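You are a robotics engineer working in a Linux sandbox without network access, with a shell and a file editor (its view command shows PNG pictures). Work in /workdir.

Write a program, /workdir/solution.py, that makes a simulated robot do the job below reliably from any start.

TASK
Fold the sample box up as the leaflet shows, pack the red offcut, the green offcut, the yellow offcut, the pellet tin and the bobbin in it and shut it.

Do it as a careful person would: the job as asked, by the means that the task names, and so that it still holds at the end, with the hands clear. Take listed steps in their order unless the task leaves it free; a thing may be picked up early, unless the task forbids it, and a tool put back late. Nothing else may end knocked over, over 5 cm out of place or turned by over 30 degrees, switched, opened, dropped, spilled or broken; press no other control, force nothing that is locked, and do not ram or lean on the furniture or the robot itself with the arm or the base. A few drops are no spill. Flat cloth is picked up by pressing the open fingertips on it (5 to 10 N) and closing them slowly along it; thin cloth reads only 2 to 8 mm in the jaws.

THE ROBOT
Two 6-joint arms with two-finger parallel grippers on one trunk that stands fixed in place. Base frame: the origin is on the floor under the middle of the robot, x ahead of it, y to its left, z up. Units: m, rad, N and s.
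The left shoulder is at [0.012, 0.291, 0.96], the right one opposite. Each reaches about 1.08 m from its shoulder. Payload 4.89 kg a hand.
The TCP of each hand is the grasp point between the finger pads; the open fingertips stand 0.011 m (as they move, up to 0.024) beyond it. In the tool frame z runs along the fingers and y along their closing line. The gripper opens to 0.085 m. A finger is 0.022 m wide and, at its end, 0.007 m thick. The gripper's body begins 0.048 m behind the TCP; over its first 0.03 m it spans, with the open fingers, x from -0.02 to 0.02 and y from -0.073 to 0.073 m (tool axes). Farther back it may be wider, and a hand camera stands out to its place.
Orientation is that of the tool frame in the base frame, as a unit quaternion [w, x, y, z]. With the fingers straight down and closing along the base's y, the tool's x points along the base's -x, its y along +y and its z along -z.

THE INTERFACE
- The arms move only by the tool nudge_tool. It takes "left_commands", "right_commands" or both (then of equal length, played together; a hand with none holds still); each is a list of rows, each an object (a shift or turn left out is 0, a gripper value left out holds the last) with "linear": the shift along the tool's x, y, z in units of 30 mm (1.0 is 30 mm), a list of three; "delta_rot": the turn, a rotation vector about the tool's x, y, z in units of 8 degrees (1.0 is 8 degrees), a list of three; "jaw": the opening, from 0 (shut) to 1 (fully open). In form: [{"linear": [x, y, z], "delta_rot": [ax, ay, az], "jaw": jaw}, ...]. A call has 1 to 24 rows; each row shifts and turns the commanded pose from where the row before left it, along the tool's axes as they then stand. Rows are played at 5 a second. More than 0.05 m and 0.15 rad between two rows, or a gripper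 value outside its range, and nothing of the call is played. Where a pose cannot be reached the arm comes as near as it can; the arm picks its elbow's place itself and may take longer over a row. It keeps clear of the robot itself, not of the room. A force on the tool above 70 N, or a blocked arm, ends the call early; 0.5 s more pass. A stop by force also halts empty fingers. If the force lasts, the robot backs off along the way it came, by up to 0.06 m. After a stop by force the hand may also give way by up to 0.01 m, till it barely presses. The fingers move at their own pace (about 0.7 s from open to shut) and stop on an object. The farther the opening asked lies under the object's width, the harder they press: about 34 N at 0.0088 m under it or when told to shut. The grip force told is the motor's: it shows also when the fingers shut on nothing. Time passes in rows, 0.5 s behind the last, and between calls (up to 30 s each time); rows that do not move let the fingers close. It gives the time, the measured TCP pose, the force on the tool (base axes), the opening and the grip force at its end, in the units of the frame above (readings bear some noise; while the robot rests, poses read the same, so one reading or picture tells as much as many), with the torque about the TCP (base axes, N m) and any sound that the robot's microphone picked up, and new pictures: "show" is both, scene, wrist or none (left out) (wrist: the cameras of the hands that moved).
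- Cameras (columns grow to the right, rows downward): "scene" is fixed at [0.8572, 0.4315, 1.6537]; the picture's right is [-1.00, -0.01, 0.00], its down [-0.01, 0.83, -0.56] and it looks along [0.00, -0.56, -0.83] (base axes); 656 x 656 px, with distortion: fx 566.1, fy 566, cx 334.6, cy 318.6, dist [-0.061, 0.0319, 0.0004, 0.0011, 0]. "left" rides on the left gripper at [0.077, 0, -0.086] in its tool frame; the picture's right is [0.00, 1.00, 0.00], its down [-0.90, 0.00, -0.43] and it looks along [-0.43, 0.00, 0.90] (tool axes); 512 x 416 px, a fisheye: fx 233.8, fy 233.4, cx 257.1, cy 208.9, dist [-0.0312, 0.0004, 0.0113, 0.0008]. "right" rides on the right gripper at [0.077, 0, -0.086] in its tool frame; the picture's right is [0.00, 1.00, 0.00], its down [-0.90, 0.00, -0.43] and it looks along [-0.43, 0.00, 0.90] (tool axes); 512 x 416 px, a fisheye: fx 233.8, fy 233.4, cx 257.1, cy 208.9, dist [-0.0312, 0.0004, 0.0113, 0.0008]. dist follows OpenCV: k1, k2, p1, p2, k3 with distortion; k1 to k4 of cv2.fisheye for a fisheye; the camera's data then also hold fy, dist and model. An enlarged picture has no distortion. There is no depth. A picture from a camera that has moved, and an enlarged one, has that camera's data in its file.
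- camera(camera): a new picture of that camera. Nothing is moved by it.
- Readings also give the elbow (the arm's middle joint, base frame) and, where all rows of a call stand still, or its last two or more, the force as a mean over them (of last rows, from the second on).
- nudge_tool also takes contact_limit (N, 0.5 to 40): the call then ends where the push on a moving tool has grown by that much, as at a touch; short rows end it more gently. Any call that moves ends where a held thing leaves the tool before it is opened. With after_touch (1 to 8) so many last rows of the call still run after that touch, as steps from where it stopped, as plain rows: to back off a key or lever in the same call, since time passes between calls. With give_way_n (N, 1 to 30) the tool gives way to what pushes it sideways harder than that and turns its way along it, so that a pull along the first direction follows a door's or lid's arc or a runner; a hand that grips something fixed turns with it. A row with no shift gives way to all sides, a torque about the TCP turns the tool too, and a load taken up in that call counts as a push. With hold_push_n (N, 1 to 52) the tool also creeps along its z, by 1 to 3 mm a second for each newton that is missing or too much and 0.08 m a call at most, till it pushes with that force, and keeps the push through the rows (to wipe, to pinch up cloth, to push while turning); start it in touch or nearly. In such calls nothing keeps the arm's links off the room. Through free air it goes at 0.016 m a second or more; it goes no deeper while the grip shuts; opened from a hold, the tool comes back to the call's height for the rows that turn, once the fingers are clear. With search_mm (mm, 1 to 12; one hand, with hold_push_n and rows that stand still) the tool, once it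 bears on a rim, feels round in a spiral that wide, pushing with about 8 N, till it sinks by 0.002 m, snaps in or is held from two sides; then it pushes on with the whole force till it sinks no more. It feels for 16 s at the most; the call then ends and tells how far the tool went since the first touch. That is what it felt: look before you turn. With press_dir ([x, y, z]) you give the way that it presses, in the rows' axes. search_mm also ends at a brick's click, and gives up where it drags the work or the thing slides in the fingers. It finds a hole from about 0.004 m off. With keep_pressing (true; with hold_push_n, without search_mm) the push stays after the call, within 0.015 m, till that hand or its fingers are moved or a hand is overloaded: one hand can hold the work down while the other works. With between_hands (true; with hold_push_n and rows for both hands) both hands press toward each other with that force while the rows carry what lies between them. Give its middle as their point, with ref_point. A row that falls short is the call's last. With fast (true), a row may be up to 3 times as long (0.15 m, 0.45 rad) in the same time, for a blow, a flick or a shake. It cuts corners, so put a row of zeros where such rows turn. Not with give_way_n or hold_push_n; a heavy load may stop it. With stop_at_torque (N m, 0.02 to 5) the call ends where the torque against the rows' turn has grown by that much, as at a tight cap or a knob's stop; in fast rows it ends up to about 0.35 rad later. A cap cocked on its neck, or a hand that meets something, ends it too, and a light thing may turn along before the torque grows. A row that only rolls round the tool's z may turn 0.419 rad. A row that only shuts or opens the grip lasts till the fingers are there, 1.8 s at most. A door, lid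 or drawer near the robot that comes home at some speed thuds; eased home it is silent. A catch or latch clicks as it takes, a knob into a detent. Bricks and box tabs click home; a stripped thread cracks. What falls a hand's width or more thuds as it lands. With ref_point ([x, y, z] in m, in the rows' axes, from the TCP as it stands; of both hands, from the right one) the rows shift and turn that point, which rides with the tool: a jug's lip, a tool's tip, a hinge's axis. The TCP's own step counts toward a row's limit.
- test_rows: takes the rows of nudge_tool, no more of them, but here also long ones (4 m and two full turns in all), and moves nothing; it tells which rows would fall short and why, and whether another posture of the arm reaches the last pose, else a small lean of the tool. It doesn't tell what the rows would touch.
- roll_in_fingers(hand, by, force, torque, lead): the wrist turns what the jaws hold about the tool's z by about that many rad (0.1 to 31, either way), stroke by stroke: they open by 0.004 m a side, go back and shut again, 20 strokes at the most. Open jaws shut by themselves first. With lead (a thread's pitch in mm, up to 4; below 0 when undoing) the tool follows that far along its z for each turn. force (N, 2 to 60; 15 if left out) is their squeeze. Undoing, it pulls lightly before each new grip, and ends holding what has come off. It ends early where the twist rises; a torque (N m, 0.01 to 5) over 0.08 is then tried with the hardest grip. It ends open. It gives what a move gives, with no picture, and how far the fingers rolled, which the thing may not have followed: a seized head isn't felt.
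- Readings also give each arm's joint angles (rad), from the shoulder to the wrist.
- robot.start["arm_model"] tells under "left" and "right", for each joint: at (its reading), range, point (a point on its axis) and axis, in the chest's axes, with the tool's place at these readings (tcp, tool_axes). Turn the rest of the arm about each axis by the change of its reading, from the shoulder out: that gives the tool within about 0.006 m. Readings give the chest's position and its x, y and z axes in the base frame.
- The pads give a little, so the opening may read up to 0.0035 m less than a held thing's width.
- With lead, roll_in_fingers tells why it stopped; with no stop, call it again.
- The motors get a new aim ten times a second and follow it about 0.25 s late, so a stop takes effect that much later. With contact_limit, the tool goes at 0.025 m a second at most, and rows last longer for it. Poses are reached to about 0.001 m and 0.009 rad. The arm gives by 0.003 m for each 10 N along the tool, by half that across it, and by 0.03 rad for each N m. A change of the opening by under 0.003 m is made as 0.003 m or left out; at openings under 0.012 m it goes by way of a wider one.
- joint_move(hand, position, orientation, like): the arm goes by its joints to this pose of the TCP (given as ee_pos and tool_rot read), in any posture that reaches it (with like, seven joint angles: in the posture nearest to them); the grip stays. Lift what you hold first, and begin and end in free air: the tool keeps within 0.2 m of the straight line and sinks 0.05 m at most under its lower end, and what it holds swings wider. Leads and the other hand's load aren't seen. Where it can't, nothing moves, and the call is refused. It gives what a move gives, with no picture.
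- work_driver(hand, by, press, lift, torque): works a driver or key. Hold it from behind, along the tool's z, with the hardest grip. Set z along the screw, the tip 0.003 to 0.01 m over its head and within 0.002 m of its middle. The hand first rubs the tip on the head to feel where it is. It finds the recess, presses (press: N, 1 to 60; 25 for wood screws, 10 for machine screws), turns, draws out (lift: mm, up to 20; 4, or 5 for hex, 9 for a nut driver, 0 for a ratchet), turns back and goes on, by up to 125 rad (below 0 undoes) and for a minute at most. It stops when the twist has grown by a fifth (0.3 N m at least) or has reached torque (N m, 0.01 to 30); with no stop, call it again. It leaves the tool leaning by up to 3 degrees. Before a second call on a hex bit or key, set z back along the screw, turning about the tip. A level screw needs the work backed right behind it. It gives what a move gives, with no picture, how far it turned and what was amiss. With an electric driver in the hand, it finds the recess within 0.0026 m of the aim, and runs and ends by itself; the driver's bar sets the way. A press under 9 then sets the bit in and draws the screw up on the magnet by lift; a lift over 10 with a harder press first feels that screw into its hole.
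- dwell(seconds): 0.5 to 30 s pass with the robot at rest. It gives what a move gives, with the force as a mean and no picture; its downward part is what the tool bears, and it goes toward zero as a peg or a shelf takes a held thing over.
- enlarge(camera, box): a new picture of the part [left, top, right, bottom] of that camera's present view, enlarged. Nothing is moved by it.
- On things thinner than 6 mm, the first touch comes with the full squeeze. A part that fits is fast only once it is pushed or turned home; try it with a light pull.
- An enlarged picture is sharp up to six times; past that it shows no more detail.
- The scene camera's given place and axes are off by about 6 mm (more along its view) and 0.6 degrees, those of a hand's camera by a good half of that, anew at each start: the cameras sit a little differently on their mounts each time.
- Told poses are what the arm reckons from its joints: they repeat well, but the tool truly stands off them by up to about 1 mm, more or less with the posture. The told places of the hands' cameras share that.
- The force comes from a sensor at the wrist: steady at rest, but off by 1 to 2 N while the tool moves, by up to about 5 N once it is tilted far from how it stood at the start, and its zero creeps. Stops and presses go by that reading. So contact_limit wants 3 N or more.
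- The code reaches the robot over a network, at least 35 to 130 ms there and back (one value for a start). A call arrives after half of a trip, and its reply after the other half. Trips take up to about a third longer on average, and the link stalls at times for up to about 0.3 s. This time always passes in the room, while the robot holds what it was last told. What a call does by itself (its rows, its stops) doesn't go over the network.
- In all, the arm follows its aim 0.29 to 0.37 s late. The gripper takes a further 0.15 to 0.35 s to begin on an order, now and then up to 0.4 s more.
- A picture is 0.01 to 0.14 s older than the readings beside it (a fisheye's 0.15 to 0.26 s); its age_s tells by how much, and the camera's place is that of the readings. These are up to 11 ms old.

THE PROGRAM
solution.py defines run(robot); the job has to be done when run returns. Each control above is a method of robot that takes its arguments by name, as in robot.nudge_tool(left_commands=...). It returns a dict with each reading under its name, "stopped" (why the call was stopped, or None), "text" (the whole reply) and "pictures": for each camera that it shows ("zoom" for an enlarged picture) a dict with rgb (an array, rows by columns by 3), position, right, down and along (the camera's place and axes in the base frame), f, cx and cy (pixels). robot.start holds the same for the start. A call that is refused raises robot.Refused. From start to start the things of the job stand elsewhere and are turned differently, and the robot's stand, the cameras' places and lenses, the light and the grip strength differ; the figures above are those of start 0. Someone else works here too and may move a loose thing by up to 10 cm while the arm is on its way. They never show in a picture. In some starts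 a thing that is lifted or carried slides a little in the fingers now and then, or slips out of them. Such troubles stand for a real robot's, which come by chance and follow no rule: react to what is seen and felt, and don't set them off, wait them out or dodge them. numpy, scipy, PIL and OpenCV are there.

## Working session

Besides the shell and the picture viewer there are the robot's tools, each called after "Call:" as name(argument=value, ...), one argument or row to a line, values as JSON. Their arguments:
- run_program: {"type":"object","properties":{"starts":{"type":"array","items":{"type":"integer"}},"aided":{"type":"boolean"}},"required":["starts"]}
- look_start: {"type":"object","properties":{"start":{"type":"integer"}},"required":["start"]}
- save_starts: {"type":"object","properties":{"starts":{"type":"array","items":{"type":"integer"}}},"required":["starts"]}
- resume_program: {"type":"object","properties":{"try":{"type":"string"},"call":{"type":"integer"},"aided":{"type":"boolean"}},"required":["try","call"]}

Start 0 reads:
time: 0.0
left_ee_pos: [0.5527, 0.0934, 1.0292]
left_tool_rot: [0.0, 0.0, 1.0, 0.0]
left_ft_force: [0.0, 0.0, 0.0]
left_wrist_torque: [0.0, 0.0, 0.0]
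left_grip_width: 0.0851
left_grip_force: 0.0
left_joint angles: [0.356, 0.23, 0.0, 1.606, 1.836, 1.571, 0.356]
left_elbow: [0.1489, 0.3791, 1.3741]
right_ee_pos: [0.5662, -0.5007, 1.0478]
right_tool_rot: [0.001, 0.0, 1.0, 0.0]
right_ft_force: [0.0, 0.0, 0.0]
right_wrist_torque: [0.0, 0.0, 0.0]
right_grip_width: 0.0851
right_grip_force: 0.0
right_joint angles: [-0.422, 0.033, 0.0, 1.782, 1.819, 1.569, -0.424]
right_elbow: [0.0759, -0.419, 1.385]
chest position: [-0.0002, 0.0, 0.9601]
chest axes: [[1.0, -0.0002, 0.0], [0.0002, 1.0, 0.0], [0.0, 0.0, 1.0]]
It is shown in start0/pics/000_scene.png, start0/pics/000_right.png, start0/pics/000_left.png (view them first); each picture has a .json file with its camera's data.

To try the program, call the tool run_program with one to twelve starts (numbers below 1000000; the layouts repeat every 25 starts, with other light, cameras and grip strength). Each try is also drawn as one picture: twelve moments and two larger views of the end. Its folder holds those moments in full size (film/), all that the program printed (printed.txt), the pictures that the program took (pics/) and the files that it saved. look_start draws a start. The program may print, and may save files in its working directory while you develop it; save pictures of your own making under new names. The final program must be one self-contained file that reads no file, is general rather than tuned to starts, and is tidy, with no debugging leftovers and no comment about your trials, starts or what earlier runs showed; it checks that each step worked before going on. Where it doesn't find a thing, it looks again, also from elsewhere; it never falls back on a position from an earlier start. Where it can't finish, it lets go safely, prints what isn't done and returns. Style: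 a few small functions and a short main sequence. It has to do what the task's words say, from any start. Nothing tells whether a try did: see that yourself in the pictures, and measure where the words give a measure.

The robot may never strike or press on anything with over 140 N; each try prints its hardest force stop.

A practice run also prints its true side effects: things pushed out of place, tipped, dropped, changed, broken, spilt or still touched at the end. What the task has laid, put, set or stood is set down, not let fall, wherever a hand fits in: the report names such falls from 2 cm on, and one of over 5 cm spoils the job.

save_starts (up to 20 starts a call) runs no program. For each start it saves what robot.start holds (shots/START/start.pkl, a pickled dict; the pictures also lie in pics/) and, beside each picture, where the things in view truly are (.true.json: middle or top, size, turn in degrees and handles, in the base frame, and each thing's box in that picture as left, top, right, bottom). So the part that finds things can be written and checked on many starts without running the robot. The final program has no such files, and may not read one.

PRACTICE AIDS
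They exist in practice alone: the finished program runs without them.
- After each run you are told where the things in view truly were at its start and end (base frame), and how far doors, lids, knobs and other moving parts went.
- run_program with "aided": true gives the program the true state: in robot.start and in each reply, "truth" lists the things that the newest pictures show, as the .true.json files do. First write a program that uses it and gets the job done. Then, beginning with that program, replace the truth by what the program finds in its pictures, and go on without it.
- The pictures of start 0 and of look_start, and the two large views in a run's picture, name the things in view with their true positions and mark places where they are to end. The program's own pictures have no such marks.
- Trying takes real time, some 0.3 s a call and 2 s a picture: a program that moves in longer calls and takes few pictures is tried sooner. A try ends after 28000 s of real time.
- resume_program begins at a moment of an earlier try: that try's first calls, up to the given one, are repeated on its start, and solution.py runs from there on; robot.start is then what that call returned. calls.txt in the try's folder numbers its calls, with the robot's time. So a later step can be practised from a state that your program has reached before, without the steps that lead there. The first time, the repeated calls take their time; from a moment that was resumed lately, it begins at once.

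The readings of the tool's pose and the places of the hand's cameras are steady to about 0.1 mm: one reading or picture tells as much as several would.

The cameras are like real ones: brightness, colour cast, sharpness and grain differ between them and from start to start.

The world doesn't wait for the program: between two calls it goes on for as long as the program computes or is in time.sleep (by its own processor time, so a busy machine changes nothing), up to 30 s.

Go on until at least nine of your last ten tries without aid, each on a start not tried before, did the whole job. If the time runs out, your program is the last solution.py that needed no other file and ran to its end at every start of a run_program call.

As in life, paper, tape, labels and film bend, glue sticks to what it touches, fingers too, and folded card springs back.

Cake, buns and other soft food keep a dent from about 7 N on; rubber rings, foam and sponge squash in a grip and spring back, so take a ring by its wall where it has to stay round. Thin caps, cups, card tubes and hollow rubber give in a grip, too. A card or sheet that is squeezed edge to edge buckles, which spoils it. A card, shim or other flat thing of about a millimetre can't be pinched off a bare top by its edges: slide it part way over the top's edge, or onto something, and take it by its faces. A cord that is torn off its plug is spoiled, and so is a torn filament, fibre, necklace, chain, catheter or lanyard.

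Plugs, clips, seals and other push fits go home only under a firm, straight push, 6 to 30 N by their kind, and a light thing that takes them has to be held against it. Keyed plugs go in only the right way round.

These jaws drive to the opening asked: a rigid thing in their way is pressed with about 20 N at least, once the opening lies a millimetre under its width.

```bash
cd /workdir; ls -laR . | head -50; cat start0/pics/*.json; nproc; free -g
```

```text
.:
total 16
drwxr-xr-x  4 agent agent 4096 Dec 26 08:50 .
drwxr-xr-x 22 root  root  4096 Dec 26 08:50 ..
drwxr-xr-x  2 agent agent 4096 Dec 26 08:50 pics
drwxr-xr-x  3 agent agent 4096 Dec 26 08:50 start0

./pics:
total 8
drwxr-xr-x 2 agent agent 4096 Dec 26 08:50 .
drwxr-xr-x 4 agent agent 4096 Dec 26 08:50 ..

./start0:
total 12
drwxr-xr-x 3 agent agent 4096 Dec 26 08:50 .
drwxr-xr-x 4 agent agent 4096 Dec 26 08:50 ..
drwxr-xr-x 2 agent agent 4096 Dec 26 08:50 pics

./start0/pics:
total 1152
drwxr-xr-x 2 agent agent   4096 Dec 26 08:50 .
drwxr-xr-x 3 agent agent   4096 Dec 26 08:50 ..
-rw-r--r-- 1 agent agent    271 Jan  1  1970 000_left.json
-rw-r--r-- 1 agent agent 335365 Jan  1  1970 000_left.png
-rw-r--r-- 1 agent agent    269 Jan  1  1970 000_right.json
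-rw-r--r-- 1 agent agent 302836 Jan  1  1970 000_right.png
-rw-r--r-- 1 agent agent    271 Jan  1  1970 000_scene.json
-rw-r--r-- 1 agent agent 518535 Jan  1  1970 000_scene.png
{"position": [0.4758, 0.0936, 1.1149], "right": [0.0007, 1.0, 0.0004], "down": [0.9025, -0.0008, 0.4309], "along": [0.4309, 0.0001, -0.9025], "f": 233.8, "cx": 257.1, "cy": 208.9, "fy": 233.4, "dist": [-0.0312, 0.0004, 0.0113, 0.0008], "model": "fisheye", "age_s": 0.215}{"position": [0.489, -0.5011, 1.1326], "right": [-0.0, 1.0, 0.0004], "down": [0.9018, -0.0002, 0.4323], "along": [0.4323, 0.0005, -0.9018], "f": 233.8, "cx": 257.1, "cy": 208.9, "fy": 233.4, "dist": [-0.0312, 0.0004, 0.0113, 0.0008], "model": "fisheye", "age_s": 0.182}{"position": [0.8572, 0.4315, 1.6537], "right": [-1.0, -0.0088, 0.0], "down": [-0.0073, 0.8298, -0.558], "along": [0.0049, -0.558, -0.8298], "f": 566.1, "cx": 334.6, "cy": 318.6, "fy": 566.0, "dist": [-0.061, 0.0319, 0.0004, 0.0011, 0], "model": "radial", "age_s": 0.062}2
               total        used        free      shared  buff/cache   available
Mem:               3           0           3           0           0           3
Swap:              0           0           0
```

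View /workdir/start0/pics/000_scene.png

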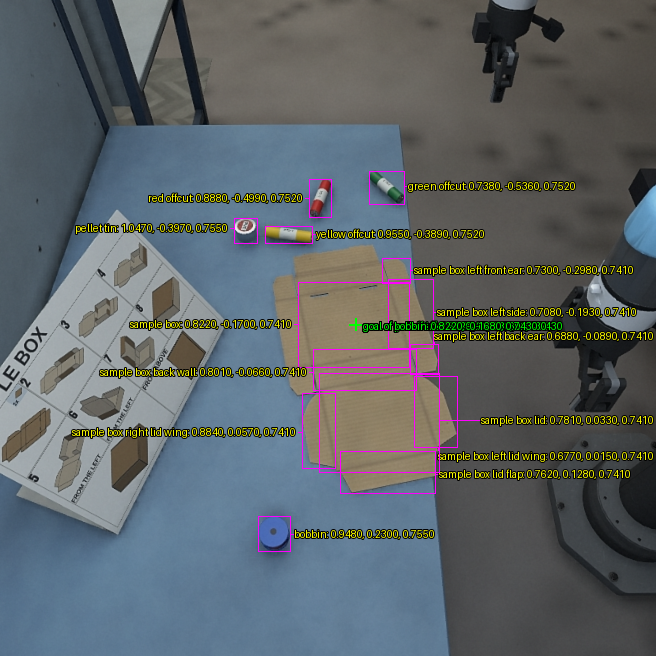

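View /workdir/start0/pics/000_right.png

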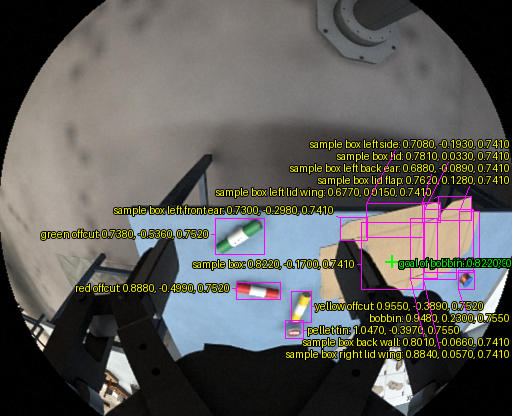

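View /workdir/start0/pics/000_left.png

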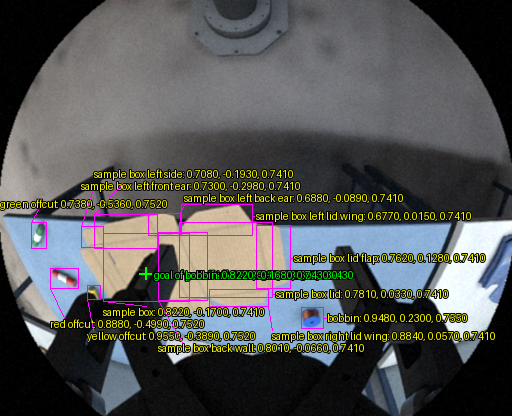

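Call:
save_starts(
  starts=[0,1,2,3,4,5,6,7,8,9,10,11],
)

```text
shots/0: start.pkl, pics/000_scene.true.json, pics/000_right.true.json, pics/000_left.true.json
shots/1: start.pkl, pics/000_scene.true.json, pics/000_right.true.json, pics/000_left.true.json
shots/2: start.pkl, pics/000_scene.true.json, pics/000_right.true.json, pics/000_left.true.json
shots/3: start.pkl, pics/000_scene.true.json, pics/000_right.true.json, pics/000_left.true.json
shots/4: start.pkl, pics/000_scene.true.json, pics/000_right.true.json, pics/000_left.true.json
shots/5: start.pkl, pics/000_scene.true.json, pics/000_right.true.json, pics/000_left.true.json
shots/6: start.pkl, pics/000_scene.true.json, pics/000_right.true.json, pics/000_left.true.json
shots/7: start.pkl, pics/000_scene.true.json, pics/000_right.true.json, pics/000_left.true.json
shots/8: start.pkl, pics/000_scene.true.json, pics/000_right.true.json, pics/000_left.true.json
shots/9: start.pkl, pics/000_scene.true.json, pics/000_right.true.json, pics/000_left.true.json
shots/10: start.pkl, pics/000_scene.true.json, pics/000_right.true.json, pics/000_left.true.json
shots/11: start.pkl, pics/000_scene.true.json, pics/000_right.true.json, pics/000_left.true.json
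```

```bash
cd /workdir; cat > solution.py <<'EOF'
import pickle
def run(robot):
    s = robot.start
    print({k: (v if k not in ('pictures',) else None) for k, v in s.items()})
    for box in ([0,200,240,440],[0,330,220,550],[80,200,200,320],[110,270,230,390],[40,280,160,400],[0,330,120,450],[60,360,180,480],[0,400,140,540],[260,230,470,500],[270,230,400,360],[330,230,460,360],[290,370,420,500],[350,370,480,500]):
        r = robot.enlarge(camera='scene', box=box)
        print(r['text'])
EOF
```

```text
(no output)
```

Call:
run_program(
  starts=[0],
  aided=true,
)

```text
start 0: the program ran to its end; ended at 2 s after 13 calls; force stops 0; side effects: none; picture: runs/002_start0/film.png
truly, at the start (base frame, m): sample box middle [0.822, -0.17, 0.741], turned 11.0 degrees; red offcut middle [0.888, -0.499, 0.752], turned -105.0 degrees; sample box inside top [0.822, -0.168, 0.743], turned 11.0 degrees; green offcut middle [0.738, -0.536, 0.752], turned 127.0 degrees; yellow offcut middle [0.955, -0.389, 0.752], turned -10.0 degrees; pellet tin middle [1.047, -0.397, 0.755], turned 80.0 degrees; bobbin middle [0.948, 0.23, 0.755], turned 84.0 degrees; sample box left lid wing middle [0.677, 0.015, 0.741], turned to 0.0 degrees (shut 90.0, open 0.0); sample box lid flap middle [0.762, 0.128, 0.741], turned to 0.0 degrees (shut 90.0, open 0.0); sample box left back ear middle [0.688, -0.089, 0.741], turned to 0.0 degrees (shut 90.0, open 0.0); sample box lid middle [0.781, 0.033, 0.741], turned to -0.0 degrees (shut 90.0, open 0.0); sample box left front ear middle [0.73, -0.298, 0.741], turned to -0.0 degrees (shut 90.0, open 0.0); sample box back wall middle [0.801, -0.066, 0.741], turned to -0.0 degrees (shut 90.0, open 0.0); sample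 box left side middle [0.708, -0.193, 0.741], turned to 0.0 degrees (shut 90.0, open 0.0); sample box right lid wing middle [0.884, 0.057, 0.741], turned to 0.0 degrees (shut 90.0, open 0.0)
truly, at the end (base frame, m): sample box middle [0.822, -0.17, 0.741], turned 11.0 degrees; red offcut middle [0.888, -0.499, 0.752], turned -105.0 degrees; sample box inside top [0.822, -0.168, 0.743], turned 11.0 degrees; green offcut middle [0.738, -0.536, 0.752], turned 127.0 degrees; yellow offcut middle [0.955, -0.389, 0.752], turned -10.0 degrees; pellet tin middle [1.047, -0.397, 0.755], turned 80.0 degrees; bobbin middle [0.948, 0.23, 0.755], turned 84.0 degrees; sample box left lid wing middle [0.677, 0.015, 0.741], turned to 0.0 degrees (shut 90.0, open 0.0); sample box lid flap middle [0.762, 0.128, 0.741], turned to 0.0 degrees (shut 90.0, open 0.0); sample box left back ear middle [0.688, -0.089, 0.741], turned to 0.0 degrees (shut 90.0, open 0.0); sample box lid middle [0.781, 0.033, 0.741], turned to -0.0 degrees (shut 90.0, open 0.0); sample box left front ear middle [0.73, -0.298, 0.741], turned to -0.0 degrees (shut 90.0, open 0.0); sample box back wall middle [0.801, -0.066, 0.741], turned to -0.0 degrees (shut 90.0, open 0.0); sample box left side middle [0.708, -0.193, 0.741], turned to 0.0 degrees (shut 90.0, open 0.0); sample box right lid wing middle [0.884, 0.057, 0.741], turned to 0.0 degrees (shut 90.0, open 0.0)
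truly, parts that move: sample box left lid wing turns from 90 (shut) to 0 (open) degrees: 0 at the start, 0 to 0 on the way, 0 at the end; sample box lid flap turns from 90 (shut) to 0 (open) degrees: 0 at the start, 0 to 0 on the way, 0 at the end; sample box left back ear turns from 90 (shut) to 0 (open) degrees: 0 at the start, 0 to 0 on the way, 0 at the end; sample box lid turns from 90 (shut) to 0 (open) degrees: -0 at the start, -0 to -0 on the way, -0 at the end; sample box left front ear turns from 90 (shut) to 0 (open) degrees: -0 at the start, -0 to -0 on the way, -0 at the end; sample box back wall turns from 90 (shut) to 0 (open) degrees: -0 at the start, -0 to -0 on the way, -0 at the end; sample box left side turns from 90 (shut) to 0 (open) degrees: 0 at the start, 0 to 0 on the way, 0 at the end; sample box right lid wing turns from 90 (shut) to 0 (open) degrees: 0 at the start, 0 to 0 on the way, 0 at the end
.193, 0.741], 'moves': 'turns', 'axis': [-0.2, 0.98, 0.0], 'pivot': [0.733, -0.188, 0.741], 'now': 0.0, 'shut_open': [90.0, 0.0]}, {'name': 'sample box right lid wing', 'centre': [0.884, 0.057, 0.741], 'handles': [[0.896, 0.071, 0.741]], 'moves': 'turns', 'axis': [0.2, -0.98, 0.0], 'pivot': [0.866, 0.05, 0.741], 'now': 0.0, 'shut_open': [90.0, 0.0]}], 'pictures': None, 'arm_model': {'left': {'at': [0.35675, 0.23056, 0.0, 1.60535, 1.83626, 1.57115, 0.35657], 'range': [[-2.96706, 2.96706], [-1.65806, 1.95477], [0.0, 0.0], [0.03491, 2.86234], [-1.15192, 4.76475], [-2.96706, 2.96706], [-3.05433, 3.05433]], 'point': [[0.06, 0.42, 0.0], [0.0118, 0.2907, 0.0], [0.0118, 0.2907, 0.0], [0.1486, 0.3795, 0.4138], [0.503, 0.2474, 0.3111], [0.4587, 0.1284, 0.3111], [0.5524, 0.0935, 0.2111]], 'axis': [[0.0, 0.0, -1.0], [0.3492, 0.937, 0.0], [0.0, 0.0, 0.0], [0.3492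, 0.937, 0.0], [-0.3492, -0.937, 0.0], [0.937, -0.3492, 0.0005], [-0.0005, -0.0001, 1.0]], 'slides': [False, False, False, False, False, False, False], 'tcp': [0.5525, 0.0935, 0.0691], 'tool_axes': [[-1.0, 0.0002, -0.0005], [0.0002, 1.0, 0.0001], [0.0005, 0.0001, -1.0]]}, 'right': {'at': [-0.42289, 0.03334, 0.0, 1.78285, 1.81793, 1.56975, -0.42342], 'range': [[-2.96706, 2.96706], [-1.65806, 1.95477], [0.0, 0.0], [0.03491, 2.86234], [-1.15192, 4.76475], [-2.96706, 2.96706], [-3.05433, 3.05433]], 'point': [[0.06, -0.42, 0.0], [0.1166, -0.2942, 0.0], [0.1166, -0.2942, 0.0], [0.0758, -0.4194, 0.4248], [0.4226, -0.5755, 0.3296], [0.4747, -0.4597, 0.3296], [0.5661, -0.5007, 0.2297]], 'axis': [[0.0, 0.0, 1.0], [0.4104, 0.9119, 0.0], [0.0, 0.0, 0.0], [0.4104, 0.9119, 0.0], [-0.4104, -0.9119, 0.0], [-0.9119, 0.4104, -0.0018], [0.0021, 0.0002, -1.0]], 'slides': [False, False, False, False, False, False, False], 'tcp': [0.5664, -0.5007, 0.0877], 'tool_axes': [[-1.0, -0.0006, -0.0021], [-0.0006, 1.0, 0.0002], [0.0021, 0.0002, -1.0]]}}}
2.65 times; it has an f, cx and cy of its own
2.87 times; it has an f, cx and cy of its own
5.32 times; it has an f, cx and cy of its own
5.37 times; it has an f, cx and cy of its own
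5.29 times; it has an f, cx and cy of its own
5.23 times; it has an f, cx and cy of its own
5.28 times; it has an f, cx and cy of its own
4.47 times; it has an f, cx and cy of its own
2.41 times; it has an f, cx and cy of its own
5.03 times; it has an f, cx and cy of its own
5.03 times; it has an f, cx and cy of its own
5.00 times; it has an f, cx and cy of its own
4.99 times; it has an f, cx and cy of its own
```

```bash
cd /workdir; ls -R runs | head -80; cat runs/002_start0/printed.txt | head -c 7000; echo; cat shots/0/pics/000_scene.true.json; cat runs/002_start0/calls.txt
```

```text
runs:
002_start0

runs/002_start0:
calls.txt
film
film.png
pics
printed.txt
solution.py

runs/002_start0/film:
00_0s.png
01_0s.png
02_0s.png
03_0s.png
04_0s.png
05_0s.png
06_2s.png
07_2s.png
08_2s.png
09_2s.png
10_2s.png
11_2s.png

runs/002_start0/pics:
000_left.json
000_left.png
000_right.json
000_right.png
000_scene.json
000_scene.png
001_zoom.json
001_zoom.png
002_zoom.json
002_zoom.png
003_zoom.json
003_zoom.png
004_zoom.json
004_zoom.png
005_zoom.json
005_zoom.png
006_zoom.json
006_zoom.png
007_zoom.json
007_zoom.png
008_zoom.json
008_zoom.png
009_zoom.json
009_zoom.png
010_zoom.json
010_zoom.png
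011_zoom.json
011_zoom.png
012_zoom.json
012_zoom.png
013_zoom.json
013_zoom.png
{'stopped': None, 'text': 'time: 0.0\nleft_ee_pos: [0.5527, 0.0934, 1.0292]\nleft_tool_rot: [0.0, 0.0, 1.0, 0.0]\nleft_ft_force: [0.0, 0.0, 0.0]\nleft_wrist_torque: [0.0, 0.0, 0.0]\nleft_grip_width: 0.0851\nleft_grip_force: 0.0\nleft_joint angles: [0.356, 0.23, 0.0, 1.606, 1.836, 1.571, 0.356]\nleft_elbow: [0.1489, 0.3791, 1.3741]\nright_ee_pos: [0.5662, -0.5007, 1.0478]\nright_tool_rot: [0.001, 0.0, 1.0, 0.0]\nright_ft_force: [0.0, 0.0, 0.0]\nright_wrist_torque: [0.0, 0.0, 0.0]\nright_grip_width: 0.0851\nright_grip_force: 0.0\nright_joint angles: [-0.422, 0.033, 0.0, 1.782, 1.819, 1.569, -0.424]\nright_elbow: [0.0759, -0.419, 1.385]\nchest position: [-0.0002, 0.0, 0.9601]\nchest axes: [[1.0, -0.0002, 0.0], [0.0002, 1.0, 0.0], [0.0, 0.0, 1.0]]', 'time': 0.0, 'left_ee_pos': [0.5527, 0.0934, 1.0292], 'left_tool_rot': [0.0, 0.0, 1.0, 0.0], 'left_ft_force': [0.0, 0.0, 0.0], 'left_wrist_torque': [0.0, 0.0, 0.0], 'left_grip_width': 0.0851, 'left_grip_force': 0.0, 'left_joint angles': [0.356, 0.23, 0.0, 1.606, 1.836, 1.571, 0.356], 'left_elbow': [0.1489, 0.3791, 1.3741], 'right_ee_pos': [0.5662, -0.5007, 1.0478], 'right_tool_rot': [0.001, 0.0, 1.0, 0.0], 'right_ft_force': [0.0, 0.0, 0.0], 'right_wrist_torque': [0.0, 0.0, 0.0], 'right_grip_width': 0.0851, 'right_grip_force': 0.0, 'right_joint angles': [-0.422, 0.033, 0.0, 1.782, 1.819, 1.569, -0.424], 'right_elbow': [0.0759, -0.419, 1.385], 'chest position': [-0.0002, 0.0, 0.9601], 'chest axes': [[1.0, -0.0002, 0.0], [0.0002, 1.0, 0.0], [0.0, 0.0, 1.0]], 'truth': [{'name': 'sample box', 'centre': [0.822, -0.17, 0.741], 'size': [0.183, 0.163, 0.003], 'yaw': 11.0, 'tilt': 0, 'foot_top_z': [0.74, 0.743]}, {'name': 'red offcut', 'centre': [0.888, -0.499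, 0.752], 'size': [0.1, 0.024, 0.024], 'yaw': -105.0, 'tilt': 0, 'foot_top_z': [0.74, 0.764]}, {'name': 'sample box inside', 'top': [0.822, -0.168, 0.743], 'size': [0.156, 0.126], 'yaw': 11.0}, {'name': 'green offcut', 'centre': [0.738, -0.536, 0.752], 'size': [0.1, 0.024, 0.024], 'yaw': 127.0, 'tilt': 0, 'foot_top_z': [0.74, 0.764]}, {'name': 'yellow offcut', 'centre': [0.955, -0.389, 0.752], 'size': [0.1, 0.024, 0.024], 'yaw': -10.0, 'tilt': 0, 'foot_top_z': [0.74, 0.764]}, {'name': 'pellet tin', 'centre': [1.047, -0.397, 0.755], 'size': [0.044, 0.044, 0.03], 'yaw': 80.0, 'tilt': 0, 'foot_top_z': [0.74, 0.77]}, {'name': 'bobbin', 'centre': [0.948, 0.23, 0.755], 'size': [0.046, 0.046, 0.03], 'yaw': 84.0, 'tilt': 0, 'foot_top_z': [0.74, 0.77]}, {'name': 'sample box left lid wing', 'centre': [0.677, 0.015, 0.741], 'handles': [[0.661, 0.023, 0.741]], 'moves': 'turns', 'axis': [-0.2, 0.98, 0.0], 'pivot': [0.696, 0.016, 0.741], 'now': 0.0, 'shut_open': [90.0, 0.0]}, {'name': 'sample box lid flap', 'centre': [0.762, 0.128, 0.741], 'handles': [[0.759, 0.14, 0.741]], 'moves': 'turns', 'axis': [0.98, 0.2, 0.0], 'pivot': [0.766, 0.108, 0.741], 'now': 0.0, 'shut_open': [90.0, 0.0]}, {'name': 'sample box left back ear', 'centre': [0.688, -0.089, 0.741], 'handles': [[0.693, -0.067, 0.741]], 'moves': 'turns', 'axis': [0.98, 0.2, 0.0], 'pivot': [0.692, -0.117, 0.741], 'now': 0.0, 'shut_open': [90.0, 0.0]}, {'name': 'sample box lid', 'centre': [0.781, 0.033, 0.741], 'moves': 'turns', 'axis': [0.98, 0.2, 0.0], 'pivot': [0.796, -0.042, 0.741], 'now': -0.0, 'shut_open': [90.0, 0.0]}, {'name': 'sample box left front ear', 'centre': [0.73, -0.298, 0.741], 'handles': [[0.744, -0.319, 0.741]], 'moves': 'turns', 'axis': [-0.98, -0.2, 0.0], 'pivot': [0.723, -0.27, 0.741], 'now': -0.0, 'shut_open':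 [90.0, 0.0]}, {'name': 'sample box back wall', 'centre': [0.801, -0.066, 0.741], 'moves': 'turns', 'axis': [0.98, 0.2, 0.0], 'pivot': [0.806, -0.09, 0.741], 'now': -0.0, 'shut_open': [90.0, 0.0]}, {'name': 'sample box left side', 'centre': [0.708, -0.193, 0.741], 'moves': 'turns', 'axis': [-0.2, 0.98, 0.0], 'pivot': [0.733, -0.188, 0.741], 'now': 0.0, 'shut_open': [90.0, 0.0]}, {'name': 'sample box right lid wing', 'centre': [0.884, 0.057, 0.741], 'handles': [[0.896, 0.071, 0.741]], 'moves': 'turns', 'axis': [0.2, -0.98, 0.0], 'pivot': [0.866, 0.05, 0.741], 'now': 0.0, 'shut_open': [90.0, 0.0]}], 'pictures': None, 'arm_model': {'left': {'at': [0.35675, 0.23056, 0.0, 1.60535, 1.83626, 1.57115, 0.35657], 'range': [[-2.96706, 2.96706], [-1.65806, 1.95477], [0.0, 0.0], [0.03491, 2.86234], [-1.15192, 4.76475], [-2.96706, 2.96706], [-3.05433, 3.05433]], 'point': [[0.06, 0.42, 0.0], [0.0118, 0.2907, 0.0], [0.0118, 0.2907, 0.0], [0.1486, 0.3795, 0.4138], [0.503, 0.2474, 0.3111], [0.4587, 0.1284, 0.3111], [0.5524, 0.0935, 0.2111]], 'axis': [[0.0, 0.0, -1.0], [0.3492, 0.937, 0.0], [0.0, 0.0, 0.0], [0.3492, 0.937, 0.0], [-0.3492, -0.937, 0.0], [0.937, -0.3492, 0.0005], [-0.0005, -0.0001, 1.0]], 'slides': [False, False, False, False, False, False, False], 'tcp': [0.5525, 0.0935, 0.0691], 'tool_axes': [[-1.0, 0.0002, -0.0005], [0.0002, 1.0, 0.0001], [0.0005, 0.0001, -1.0]]}, 'right': {'at': [-0.42289, 0.03334, 0.0, 1.78285, 1.81793, 1.56975, -0.42342], 'range': [[-2.96706, 2.96706], [-1.65806, 1.95477], [0.0, 0.0], [0.03491, 2.86234], [-1.15192, 4.76475], [-2.96706, 2.96706], [-3.05433, 3.05433]], 'point': [[0.06, -0.42, 0.0], [0.1166, -0.2942, 0.0], [0.1166, -0.2942, 0.0], [0.0758, -0.4194, 0.4248], [0.4226, -0.5755, 0.3296], [0.4747, -0.4597, 0.3296], [0.5661, -0.5007, 0.2297]], 'axis':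 [[0.0, 0.0, 1.0], [0.4104, 0.9119, 0.0], [0.0, 0.0, 0.0], [0.4104, 0.9119, 0.0], [-0.4104, -0.9119, 0.0], [-0.9119, 0.4104, -0.0018], [0.0021, 0.0002, -1.0]], 'slides': [False, False, False, False, False, False, False], 'tcp': [0.5664, -0.5007, 0.0877], 'tool_axes': [[-1.0, -0.0006, -0.0021], [-0.0006, 1.0, 0.0002], [0.0021, 0.0002, -1.0]]}}}
2.65 times; it has an f, cx and cy of its own
2.87 times; it has an f, cx and cy of its own
5.32 times; it has an f, cx and cy of its own
5.37 times; it has an f, cx and cy of its own
5.29 times; it has an f, cx and cy of its own
5.23 times; it has an f, cx and cy of its own
5.28 times; it has an f, cx and cy of its own
4.47 times; it has an f, cx and cy of its own
2.41 times; it has an f, cx and cy of its own
5.03 times; it has an f, cx and cy of its own
5.03 times; it has an f, cx and cy of its own
5.00 times; it has an f, cx and cy of its own
4.99 times; it has an f, cx and cy of its own

{"time_s": 0.0, "things": [{"name": "sample box", "centre": [0.822, -0.17, 0.741], "size": [0.183, 0.163, 0.003], "yaw": 11.0, "tilt": 0, "foot_top_z": [0.74, 0.743], "box": [298, 282, 409, 367]}, {"name": "red offcut", "centre": [0.888, -0.499, 0.752], "size": [0.1, 0.024, 0.024], "yaw": -105.0, "tilt": 0, "foot_top_z": [0.74, 0.764], "box": [309, 179, 331, 217]}, {"name": "sample box inside", "top": [0.822, -0.168, 0.743], "size": [0.156, 0.126], "yaw": 11.0}, {"name": "green offcut", "centre": [0.738, -0.536, 0.752], "size": [0.1, 0.024, 0.024], "yaw": 127.0, "tilt": 0, "foot_top_z": [0.74, 0.764], "box": [369, 171, 404, 204]}, {"name": "yellow offcut", "centre": [0.955, -0.389, 0.752], "size": [0.1, 0.024, 0.024], "yaw": -10.0, "tilt": 0, "foot_top_z": [0.74, 0.764], "box": [265, 226, 312, 243]}, {"name": "pellet tin", "centre": [1.047, -0.397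, 0.755], "size": [0.044, 0.044, 0.03], "yaw": 80.0, "tilt": 0, "foot_top_z": [0.74, 0.77], "box": [234, 218, 257, 243]}, {"name": "bobbin", "centre": [0.948, 0.23, 0.755], "size": [0.046, 0.046, 0.03], "yaw": 84.0, "tilt": 0, "foot_top_z": [0.74, 0.77], "box": [258, 516, 290, 551]}, {"name": "sample box left lid wing", "centre": [0.677, 0.015, 0.741], "handles": [[0.661, 0.023, 0.741]], "moves": "turns", "axis": [-0.2, 0.98, 0.0], "pivot": [0.696, 0.016, 0.741], "now": 0.0, "shut_open": [90.0, 0.0], "box": [414, 376, 457, 447]}, {"name": "sample box lid flap", "centre": [0.762, 0.128, 0.741], "handles": [[0.759, 0.14, 0.741]], "moves": "turns", "axis": [0.98, 0.2, 0.0], "pivot": [0.766, 0.108, 0.741], "now": 0.0, "shut_open": [90.0, 0.0], "box": [340, 451, 435, 493]}, {"name": "sample box left back ear", "centre": [0.688, -0.089, 0.741], "handles": [[0.693, -0.067, 0.741]], "moves": "turns", "axis": [0.98, 0.2, 0.0], "pivot": [0.692, -0.117, 0.741], "now": 0.0, "shut_open": [90.0, 0.0], "box": [410, 344, 438, 374]}, {"name": "sample box lid", "centre": [0.781, 0.033, 0.741], "moves": "turns", "axis": [0.98, 0.2, 0.0], "pivot": [0.796, -0.042, 0.741], "now": -0.0, "shut_open": [90.0, 0.0], "box": [319, 373, 439, 472]}, {"name": "sample box left front ear", "centre": [0.73, -0.298, 0.741], "handles": [[0.744, -0.319, 0.741]], "moves": "turns", "axis": [-0.98, -0.2, 0.0], "pivot": [0.723, -0.27, 0.741], "now": -0.0, "shut_open": [90.0, 0.0], "box": [382, 258, 410, 283]}, {"name": "sample box back wall", "centre": [0.801, -0.066, 0.741], "moves": "turns", "axis": [0.98, 0.2, 0.0], "pivot": [0.806, -0.09, 0.741], "now": -0.0, "shut_open": [90.0, 0.0], "box": [313, 349, 416, 390]}, {"name": "sample box left side", "centre": [0.708, -0.193, 0.741], "moves": "turns", "axis": [-0.2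, 0.98, 0.0], "pivot": [0.733, -0.188, 0.741], "now": 0.0, "shut_open": [90.0, 0.0], "box": [388, 279, 433, 348]}, {"name": "sample box right lid wing", "centre": [0.884, 0.057, 0.741], "handles": [[0.896, 0.071, 0.741]], "moves": "turns", "axis": [0.2, -0.98, 0.0], "pivot": [0.866, 0.05, 0.741], "now": 0.0, "shut_open": [90.0, 0.0], "box": [302, 393, 335, 468]}]}1 0.1 s enlarge
2 0.2 s enlarge
3 0.4 s enlarge
4 0.5 s enlarge
5 0.7 s enlarge
6 0.8 s enlarge
7 0.9 s enlarge
8 1.1 s enlarge
9 1.2 s enlarge
10 1.4 s enlarge
11 1.6 s enlarge
12 1.7 s enlarge
13 1.8 s enlarge
```

View /workdir/runs/002_start0/pics/001_zoom.png

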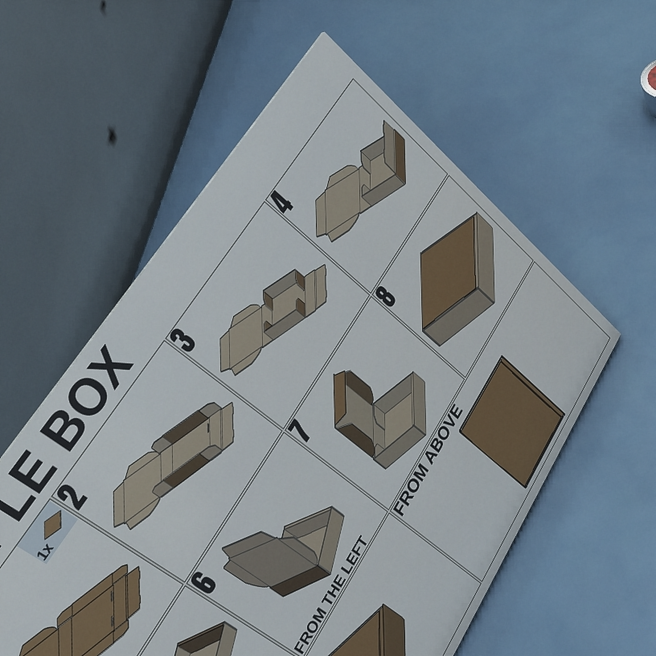

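View /workdir/runs/002_start0/pics/002_zoom.png

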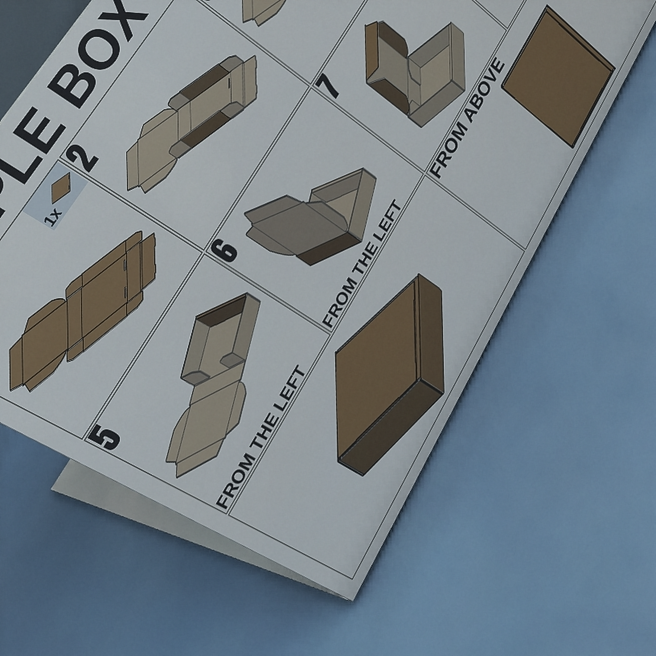

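View /workdir/runs/002_start0/pics/009_zoom.png

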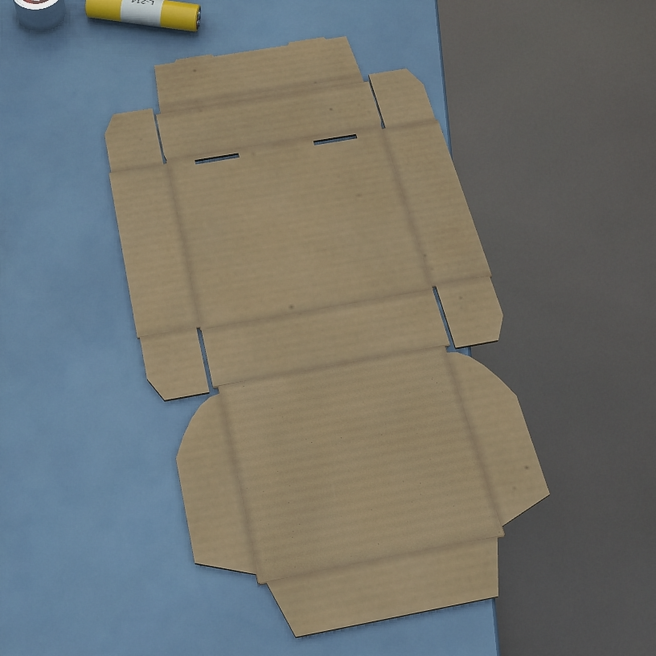

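```bash
cd /workdir; cat > /tmp/m.py <<'EOF'
import cv2, numpy as np, json, pickle
ims=[cv2.imread(f'shots/{i}/pics/000_scene.png') for i in range(12)]
for k in range(2):
    g=np.vstack([np.hstack(ims[k*6:k*6+3]),np.hstack(ims[k*6+3:k*6+6])])
    cv2.imwrite(f'pics/grid{k}.png',g)
for i in range(12):
    s=pickle.load(open(f'shots/{i}/start.pkl','rb'))
    print(i, s['left_ee_pos'], s['right_ee_pos'], s['chest position'], np.round(s['pictures']['scene']['position'],2))
    T={}
    for c in ('scene','left','right'):
        for t in json.load(open(f'shots/{i}/pics/000_{c}.true.json'))['things']: T[t['name']]=t
    for n,t in T.items():
        if 'moves' not in t: print('   ',n,t.get('centre',t.get('top')),t['size'],t['yaw'])
    print('   ',[n[11:] for n,t in T.items() if 'moves' in t])
EOF
python3 /tmp/m.py; cat runs/002_start0/pics/003_zoom.json; python3 -c "import mujoco" ; pip list 2>/dev/null
```

```text
0 [0.5527, 0.0934, 1.0292] [0.5662, -0.5007, 1.0478] [-0.0002, 0.0, 0.9601] [0.86 0.43 1.65]
    sample box [0.822, -0.17, 0.741] [0.183, 0.163, 0.003] 11.0
    red offcut [0.888, -0.499, 0.752] [0.1, 0.024, 0.024] -105.0
    sample box inside [0.822, -0.168, 0.743] [0.156, 0.126] 11.0
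    green offcut [0.738, -0.536, 0.752] [0.1, 0.024, 0.024] 127.0
    yellow offcut [0.955, -0.389, 0.752] [0.1, 0.024, 0.024] -10.0
    pellet tin [1.047, -0.397, 0.755] [0.044, 0.044, 0.03] 80.0
    bobbin [0.948, 0.23, 0.755] [0.046, 0.046, 0.03] 84.0
    ['left lid wing', 'lid flap', 'left back ear', 'lid', 'left front ear', 'back wall', 'left side', 'right lid wing']
1 [0.5295, 0.1836, 1.013] [0.6344, -0.3092, 0.9986] [0.0001, 0.0001, 0.9597] [ 0.57 -0.03  1.85]
    sample box [0.829, -0.008, 0.741] [0.183, 0.163, 0.003] -3.0
    red offcut [0.706, -0.338, 0.752] [0.1, 0.024, 0.024] -75.0
    sample box inside [0.829, -0.006, 0.743] [0.156, 0.126] -3.0
    green offcut [0.985, -0.192, 0.752] [0.1, 0.024, 0.024] -164.0
    yellow offcut [1.027, -0.373, 0.752] [0.1, 0.024, 0.024] 110.0
    pellet tin [0.928, -0.323, 0.755] [0.044, 0.044, 0.03] 16.0
    bobbin [0.738, 0.343, 0.755] [0.046, 0.046, 0.03] 169.0
    ['left front ear', 'left back ear', 'left lid wing', 'inner wall', 'wall top', 'front wall', 'left side', 'lid', 'back wall']
2 [0.5399, 0.1508, 1.0742] [0.6007, -0.2775, 1.0492] [0.0001, 0.0001, 0.9601] [0.55 0.07 1.92]
    sample box [0.788, 0.026, 0.741] [0.183, 0.163, 0.003] -15.0
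    red offcut [0.945, -0.212, 0.752] [0.1, 0.024, 0.024] -83.0
    sample box inside [0.789, 0.027, 0.743] [0.156, 0.126] -15.0
    green offcut [1.026, -0.245, 0.752] [0.1, 0.024, 0.024] -93.0
    yellow offcut [0.676, -0.388, 0.752] [0.1, 0.024, 0.024] -93.0
    pellet tin [0.754, -0.354, 0.755] [0.044, 0.044, 0.03] 151.0
    bobbin [0.743, 0.525, 0.755] [0.046, 0.046, 0.03] 64.0
    ['inner wall', 'left back ear', 'left side', 'wall top', 'left front ear', 'front wall', 'left lid wing', 'back wall', 'right front ear']
3 [0.5483, 0.1164, 1.0272] [0.5195, -0.3189, 1.039] [-0.0, 0.0, 0.96] [0.42 0.   2.17]
    sample box [0.793, -0.043, 0.741] [0.183, 0.163, 0.003] 27.0
    red offcut [0.864, -0.269, 0.752] [0.1, 0.024, 0.024] -174.0
    sample box inside [0.792, -0.042, 0.743] [0.156, 0.126] 27.0
    green offcut [0.747, -0.351, 0.752] [0.1, 0.024, 0.024] 155.0
    yellow offcut [1.002, -0.229, 0.752] [0.1, 0.024, 0.024] 126.0
    pellet tin [0.971, -0.328, 0.755] [0.044, 0.044, 0.03] -123.0
    bobbin [0.832, 0.447, 0.755] [0.046, 0.046, 0.03] 151.0
    ['left lid wing', 'left back ear', 'lid', 'lid flap', 'back wall', 'left side', 'right lid wing', 'left front ear', 'right back ear']
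4 [0.676, 0.2889, 1.0315] [0.6642, -0.3686, 0.975] [-0.0, -0.0, 0.9601] [0.54 0.04 1.86]
    sample box [0.789, 0.086, 0.741] [0.183, 0.163, 0.003] 14.0
    red offcut [0.843, -0.242, 0.752] [0.1, 0.024, 0.024] -67.0
    sample box inside [0.789, 0.087, 0.743] [0.156, 0.126] 14.0
    green offcut [0.635, -0.114, 0.752] [0.1, 0.024, 0.024] 84.0
    yellow offcut [0.747, -0.262, 0.752] [0.1, 0.024, 0.024] 76.0
    pellet tin [0.945, -0.186, 0.755] [0.044, 0.044, 0.03] 21.0
    bobbin [0.752, 0.514, 0.755] [0.046, 0.046, 0.03] -49.0
    ['left lid wing', 'lid', 'lid flap', 'left back ear', 'back wall', 'right lid wing', 'right back ear', 'left side', 'left front ear']
5 [0.588, 0.1112, 1.0063] [0.5632, -0.3517, 1.0806] [-0.0, 0.0001, 0.96] [ 0.61 -0.01  1.82]
    sample box [0.796, -0.042, 0.741] [0.183, 0.163, 0.003] 15.0
    red offcut [0.629, -0.299, 0.752] [0.1, 0.024, 0.024] -78.0
    sample box inside [0.795, -0.04, 0.743] [0.156, 0.126] 15.0
    green offcut [0.846, -0.313, 0.752] [0.1, 0.024, 0.024] 55.0
    yellow offcut [0.978, -0.264, 0.752] [0.1, 0.024, 0.024] -22.0
    pellet tin [0.982, -0.388, 0.755] [0.044, 0.044, 0.03] -44.0
    bobbin [0.806, 0.379, 0.755] [0.046, 0.046, 0.03] -71.0
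    ['left lid wing', 'left back ear', 'lid', 'back wall', 'lid flap', 'left side', 'right lid wing', 'right back ear', 'left front ear']
6 [0.552, 0.0964, 1.0479] [0.6511, -0.3334, 1.071] [0.0001, -0.0001, 0.9601] [ 0.63 -0.12  1.87]
    sample box [0.72, -0.067, 0.741] [0.183, 0.163, 0.003] 6.0
    red offcut [0.86, -0.315, 0.752] [0.1, 0.024, 0.024] 91.0
    sample box inside [0.72, -0.065, 0.743] [0.156, 0.126] 6.0
    green offcut [0.988, -0.199, 0.752] [0.1, 0.024, 0.024] -66.0
    yellow offcut [0.872, -0.437, 0.752] [0.1, 0.024, 0.024] -87.0
    pellet tin [1.072, -0.335, 0.755] [0.044, 0.044, 0.03] 130.0
    bobbin [0.903, 0.484, 0.755] [0.046, 0.046, 0.03] 98.0
    ['left lid wing', 'left back ear', 'lid', 'back wall', 'inner wall', 'left side', 'lid flap', 'left front ear', 'wall top']
7 [0.551, 0.1041, 1.0474] [0.6029, -0.3413, 0.9858] [-0.0002, 0.0002, 0.96] [ 0.59 -0.15  1.81]
    sample box [0.793, -0.091, 0.741] [0.183, 0.163, 0.003] -18.0
    red offcut [0.943, -0.48, 0.752] [0.1, 0.024, 0.024] -101.0
    sample box inside [0.794, -0.09, 0.743] [0.156, 0.126] -18.0
    green offcut [0.77, -0.38, 0.752] [0.1, 0.024, 0.024] -103.0
    yellow offcut [0.861, -0.381, 0.752] [0.1, 0.024, 0.024] 74.0
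    pellet tin [1.107, -0.281, 0.755] [0.044, 0.044, 0.03] 172.0
    bobbin [0.967, 0.319, 0.755] [0.046, 0.046, 0.03] 113.0
    ['inner wall', 'left front ear', 'wall top', 'front wall', 'left back ear', 'left side', 'left lid wing', 'right front ear', 'back wall']
8 [0.6534, 0.095, 0.9961] [0.457, -0.4077, 1.055] [0.0001, -0.0001, 0.96] [ 0.38 -0.42  2.1 ]
    sample box [0.806, -0.09, 0.741] [0.183, 0.163, 0.003] 2.0
    red offcut [0.706, -0.387, 0.752] [0.1, 0.024, 0.024] 175.0
    sample box inside [0.806, -0.089, 0.743] [0.156, 0.126] 2.0
    green offcut [0.792, -0.348, 0.752] [0.1, 0.024, 0.024] 89.0
    yellow offcut [0.979, -0.363, 0.752] [0.1, 0.024, 0.024] -172.0
    pellet tin [0.887, -0.54, 0.755] [0.044, 0.044, 0.03] 42.0
    bobbin [0.96, 0.233, 0.755] [0.046, 0.046, 0.03] 175.0
    ['left lid wing', 'left back ear', 'lid', 'back wall', 'lid flap', 'left side', 'right lid wing', 'right back ear', 'left front ear']
9 [0.6537, 0.1497, 0.9769] [0.5172, -0.2918, 1.0511] [0.0002, -0.0, 0.9599] [ 0.45 -0.29  2.12]
    sample box [0.796, 0.021, 0.741] [0.183, 0.163, 0.003] -17.0
    red offcut [0.921, -0.354, 0.752] [0.1, 0.024, 0.024] -99.0
    sample box inside [0.797, 0.023, 0.743] [0.156, 0.126] -17.0
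    green offcut [0.804, -0.366, 0.752] [0.1, 0.024, 0.024] -125.0
    yellow offcut [0.659, -0.224, 0.752] [0.1, 0.024, 0.024] 71.0
    pellet tin [0.881, -0.25, 0.755] [0.044, 0.044, 0.03] 40.0
    bobbin [0.792, 0.391, 0.755] [0.046, 0.046, 0.03] -14.0
    ['left back ear', 'left side', 'left lid wing', 'back wall', 'left front ear', 'lid', 'front wall', 'wall top', 'lid flap']
10 [0.5513, 0.1023, 1.0808] [0.588, -0.4205, 1.0163] [-0.0002, 0.0001, 0.9601] [ 0.57 -0.18  1.8 ]
    sample box [0.797, -0.114, 0.741] [0.183, 0.163, 0.003] -14.0
    red offcut [0.726, -0.403, 0.752] [0.1, 0.024, 0.024] 46.0
    sample box inside [0.798, -0.113, 0.743] [0.156, 0.126] -14.0
    green offcut [0.874, -0.32, 0.752] [0.1, 0.024, 0.024] -132.0
    yellow offcut [0.977, -0.311, 0.752] [0.1, 0.024, 0.024] 41.0
    pellet tin [0.83, -0.444, 0.755] [0.044, 0.044, 0.03] 136.0
    bobbin [0.825, 0.391, 0.755] [0.046, 0.046, 0.03] -117.0
    ['inner wall', 'left front ear', 'wall top', 'left back ear', 'front wall', 'left lid wing', 'left side', 'right front ear', 'back wall']
11 [0.5512, 0.0986, 1.0797] [0.6185, -0.4116, 0.9909] [0.0001, -0.0, 0.9602] [ 0.45 -1.13  2.15]
    sample box [0.766, -0.072, 0.741] [0.183, 0.163, 0.003] -10.0
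    red offcut [0.895, -0.326, 0.752] [0.1, 0.024, 0.024] 33.0
    sample box inside [0.766, -0.07, 0.743] [0.156, 0.126] -10.0
    green offcut [0.727, -0.332, 0.752] [0.1, 0.024, 0.024] 91.0
    yellow offcut [1.073, -0.359, 0.752] [0.1, 0.024, 0.024] 34.0
    pellet tin [0.669, -0.271, 0.755] [0.044, 0.044, 0.03] -109.0
    bobbin [0.763, 0.338, 0.755] [0.046, 0.046, 0.03] -58.0
    ['inner wall', 'wall top', 'left front ear', 'left back ear', 'front wall', 'left lid wing', 'left side', 'right front ear', 'back wall']
{"position": [0.8572, 0.4315, 1.6537], "right": [-1.0, -0.0088, 0.0], "down": [-0.0073, 0.8298, -0.558], "along": [0.0049, -0.558, -0.8298], "f": 3011.5, "cx": 1375.1, "cy": 644.6, "age_s": 0.117}
```

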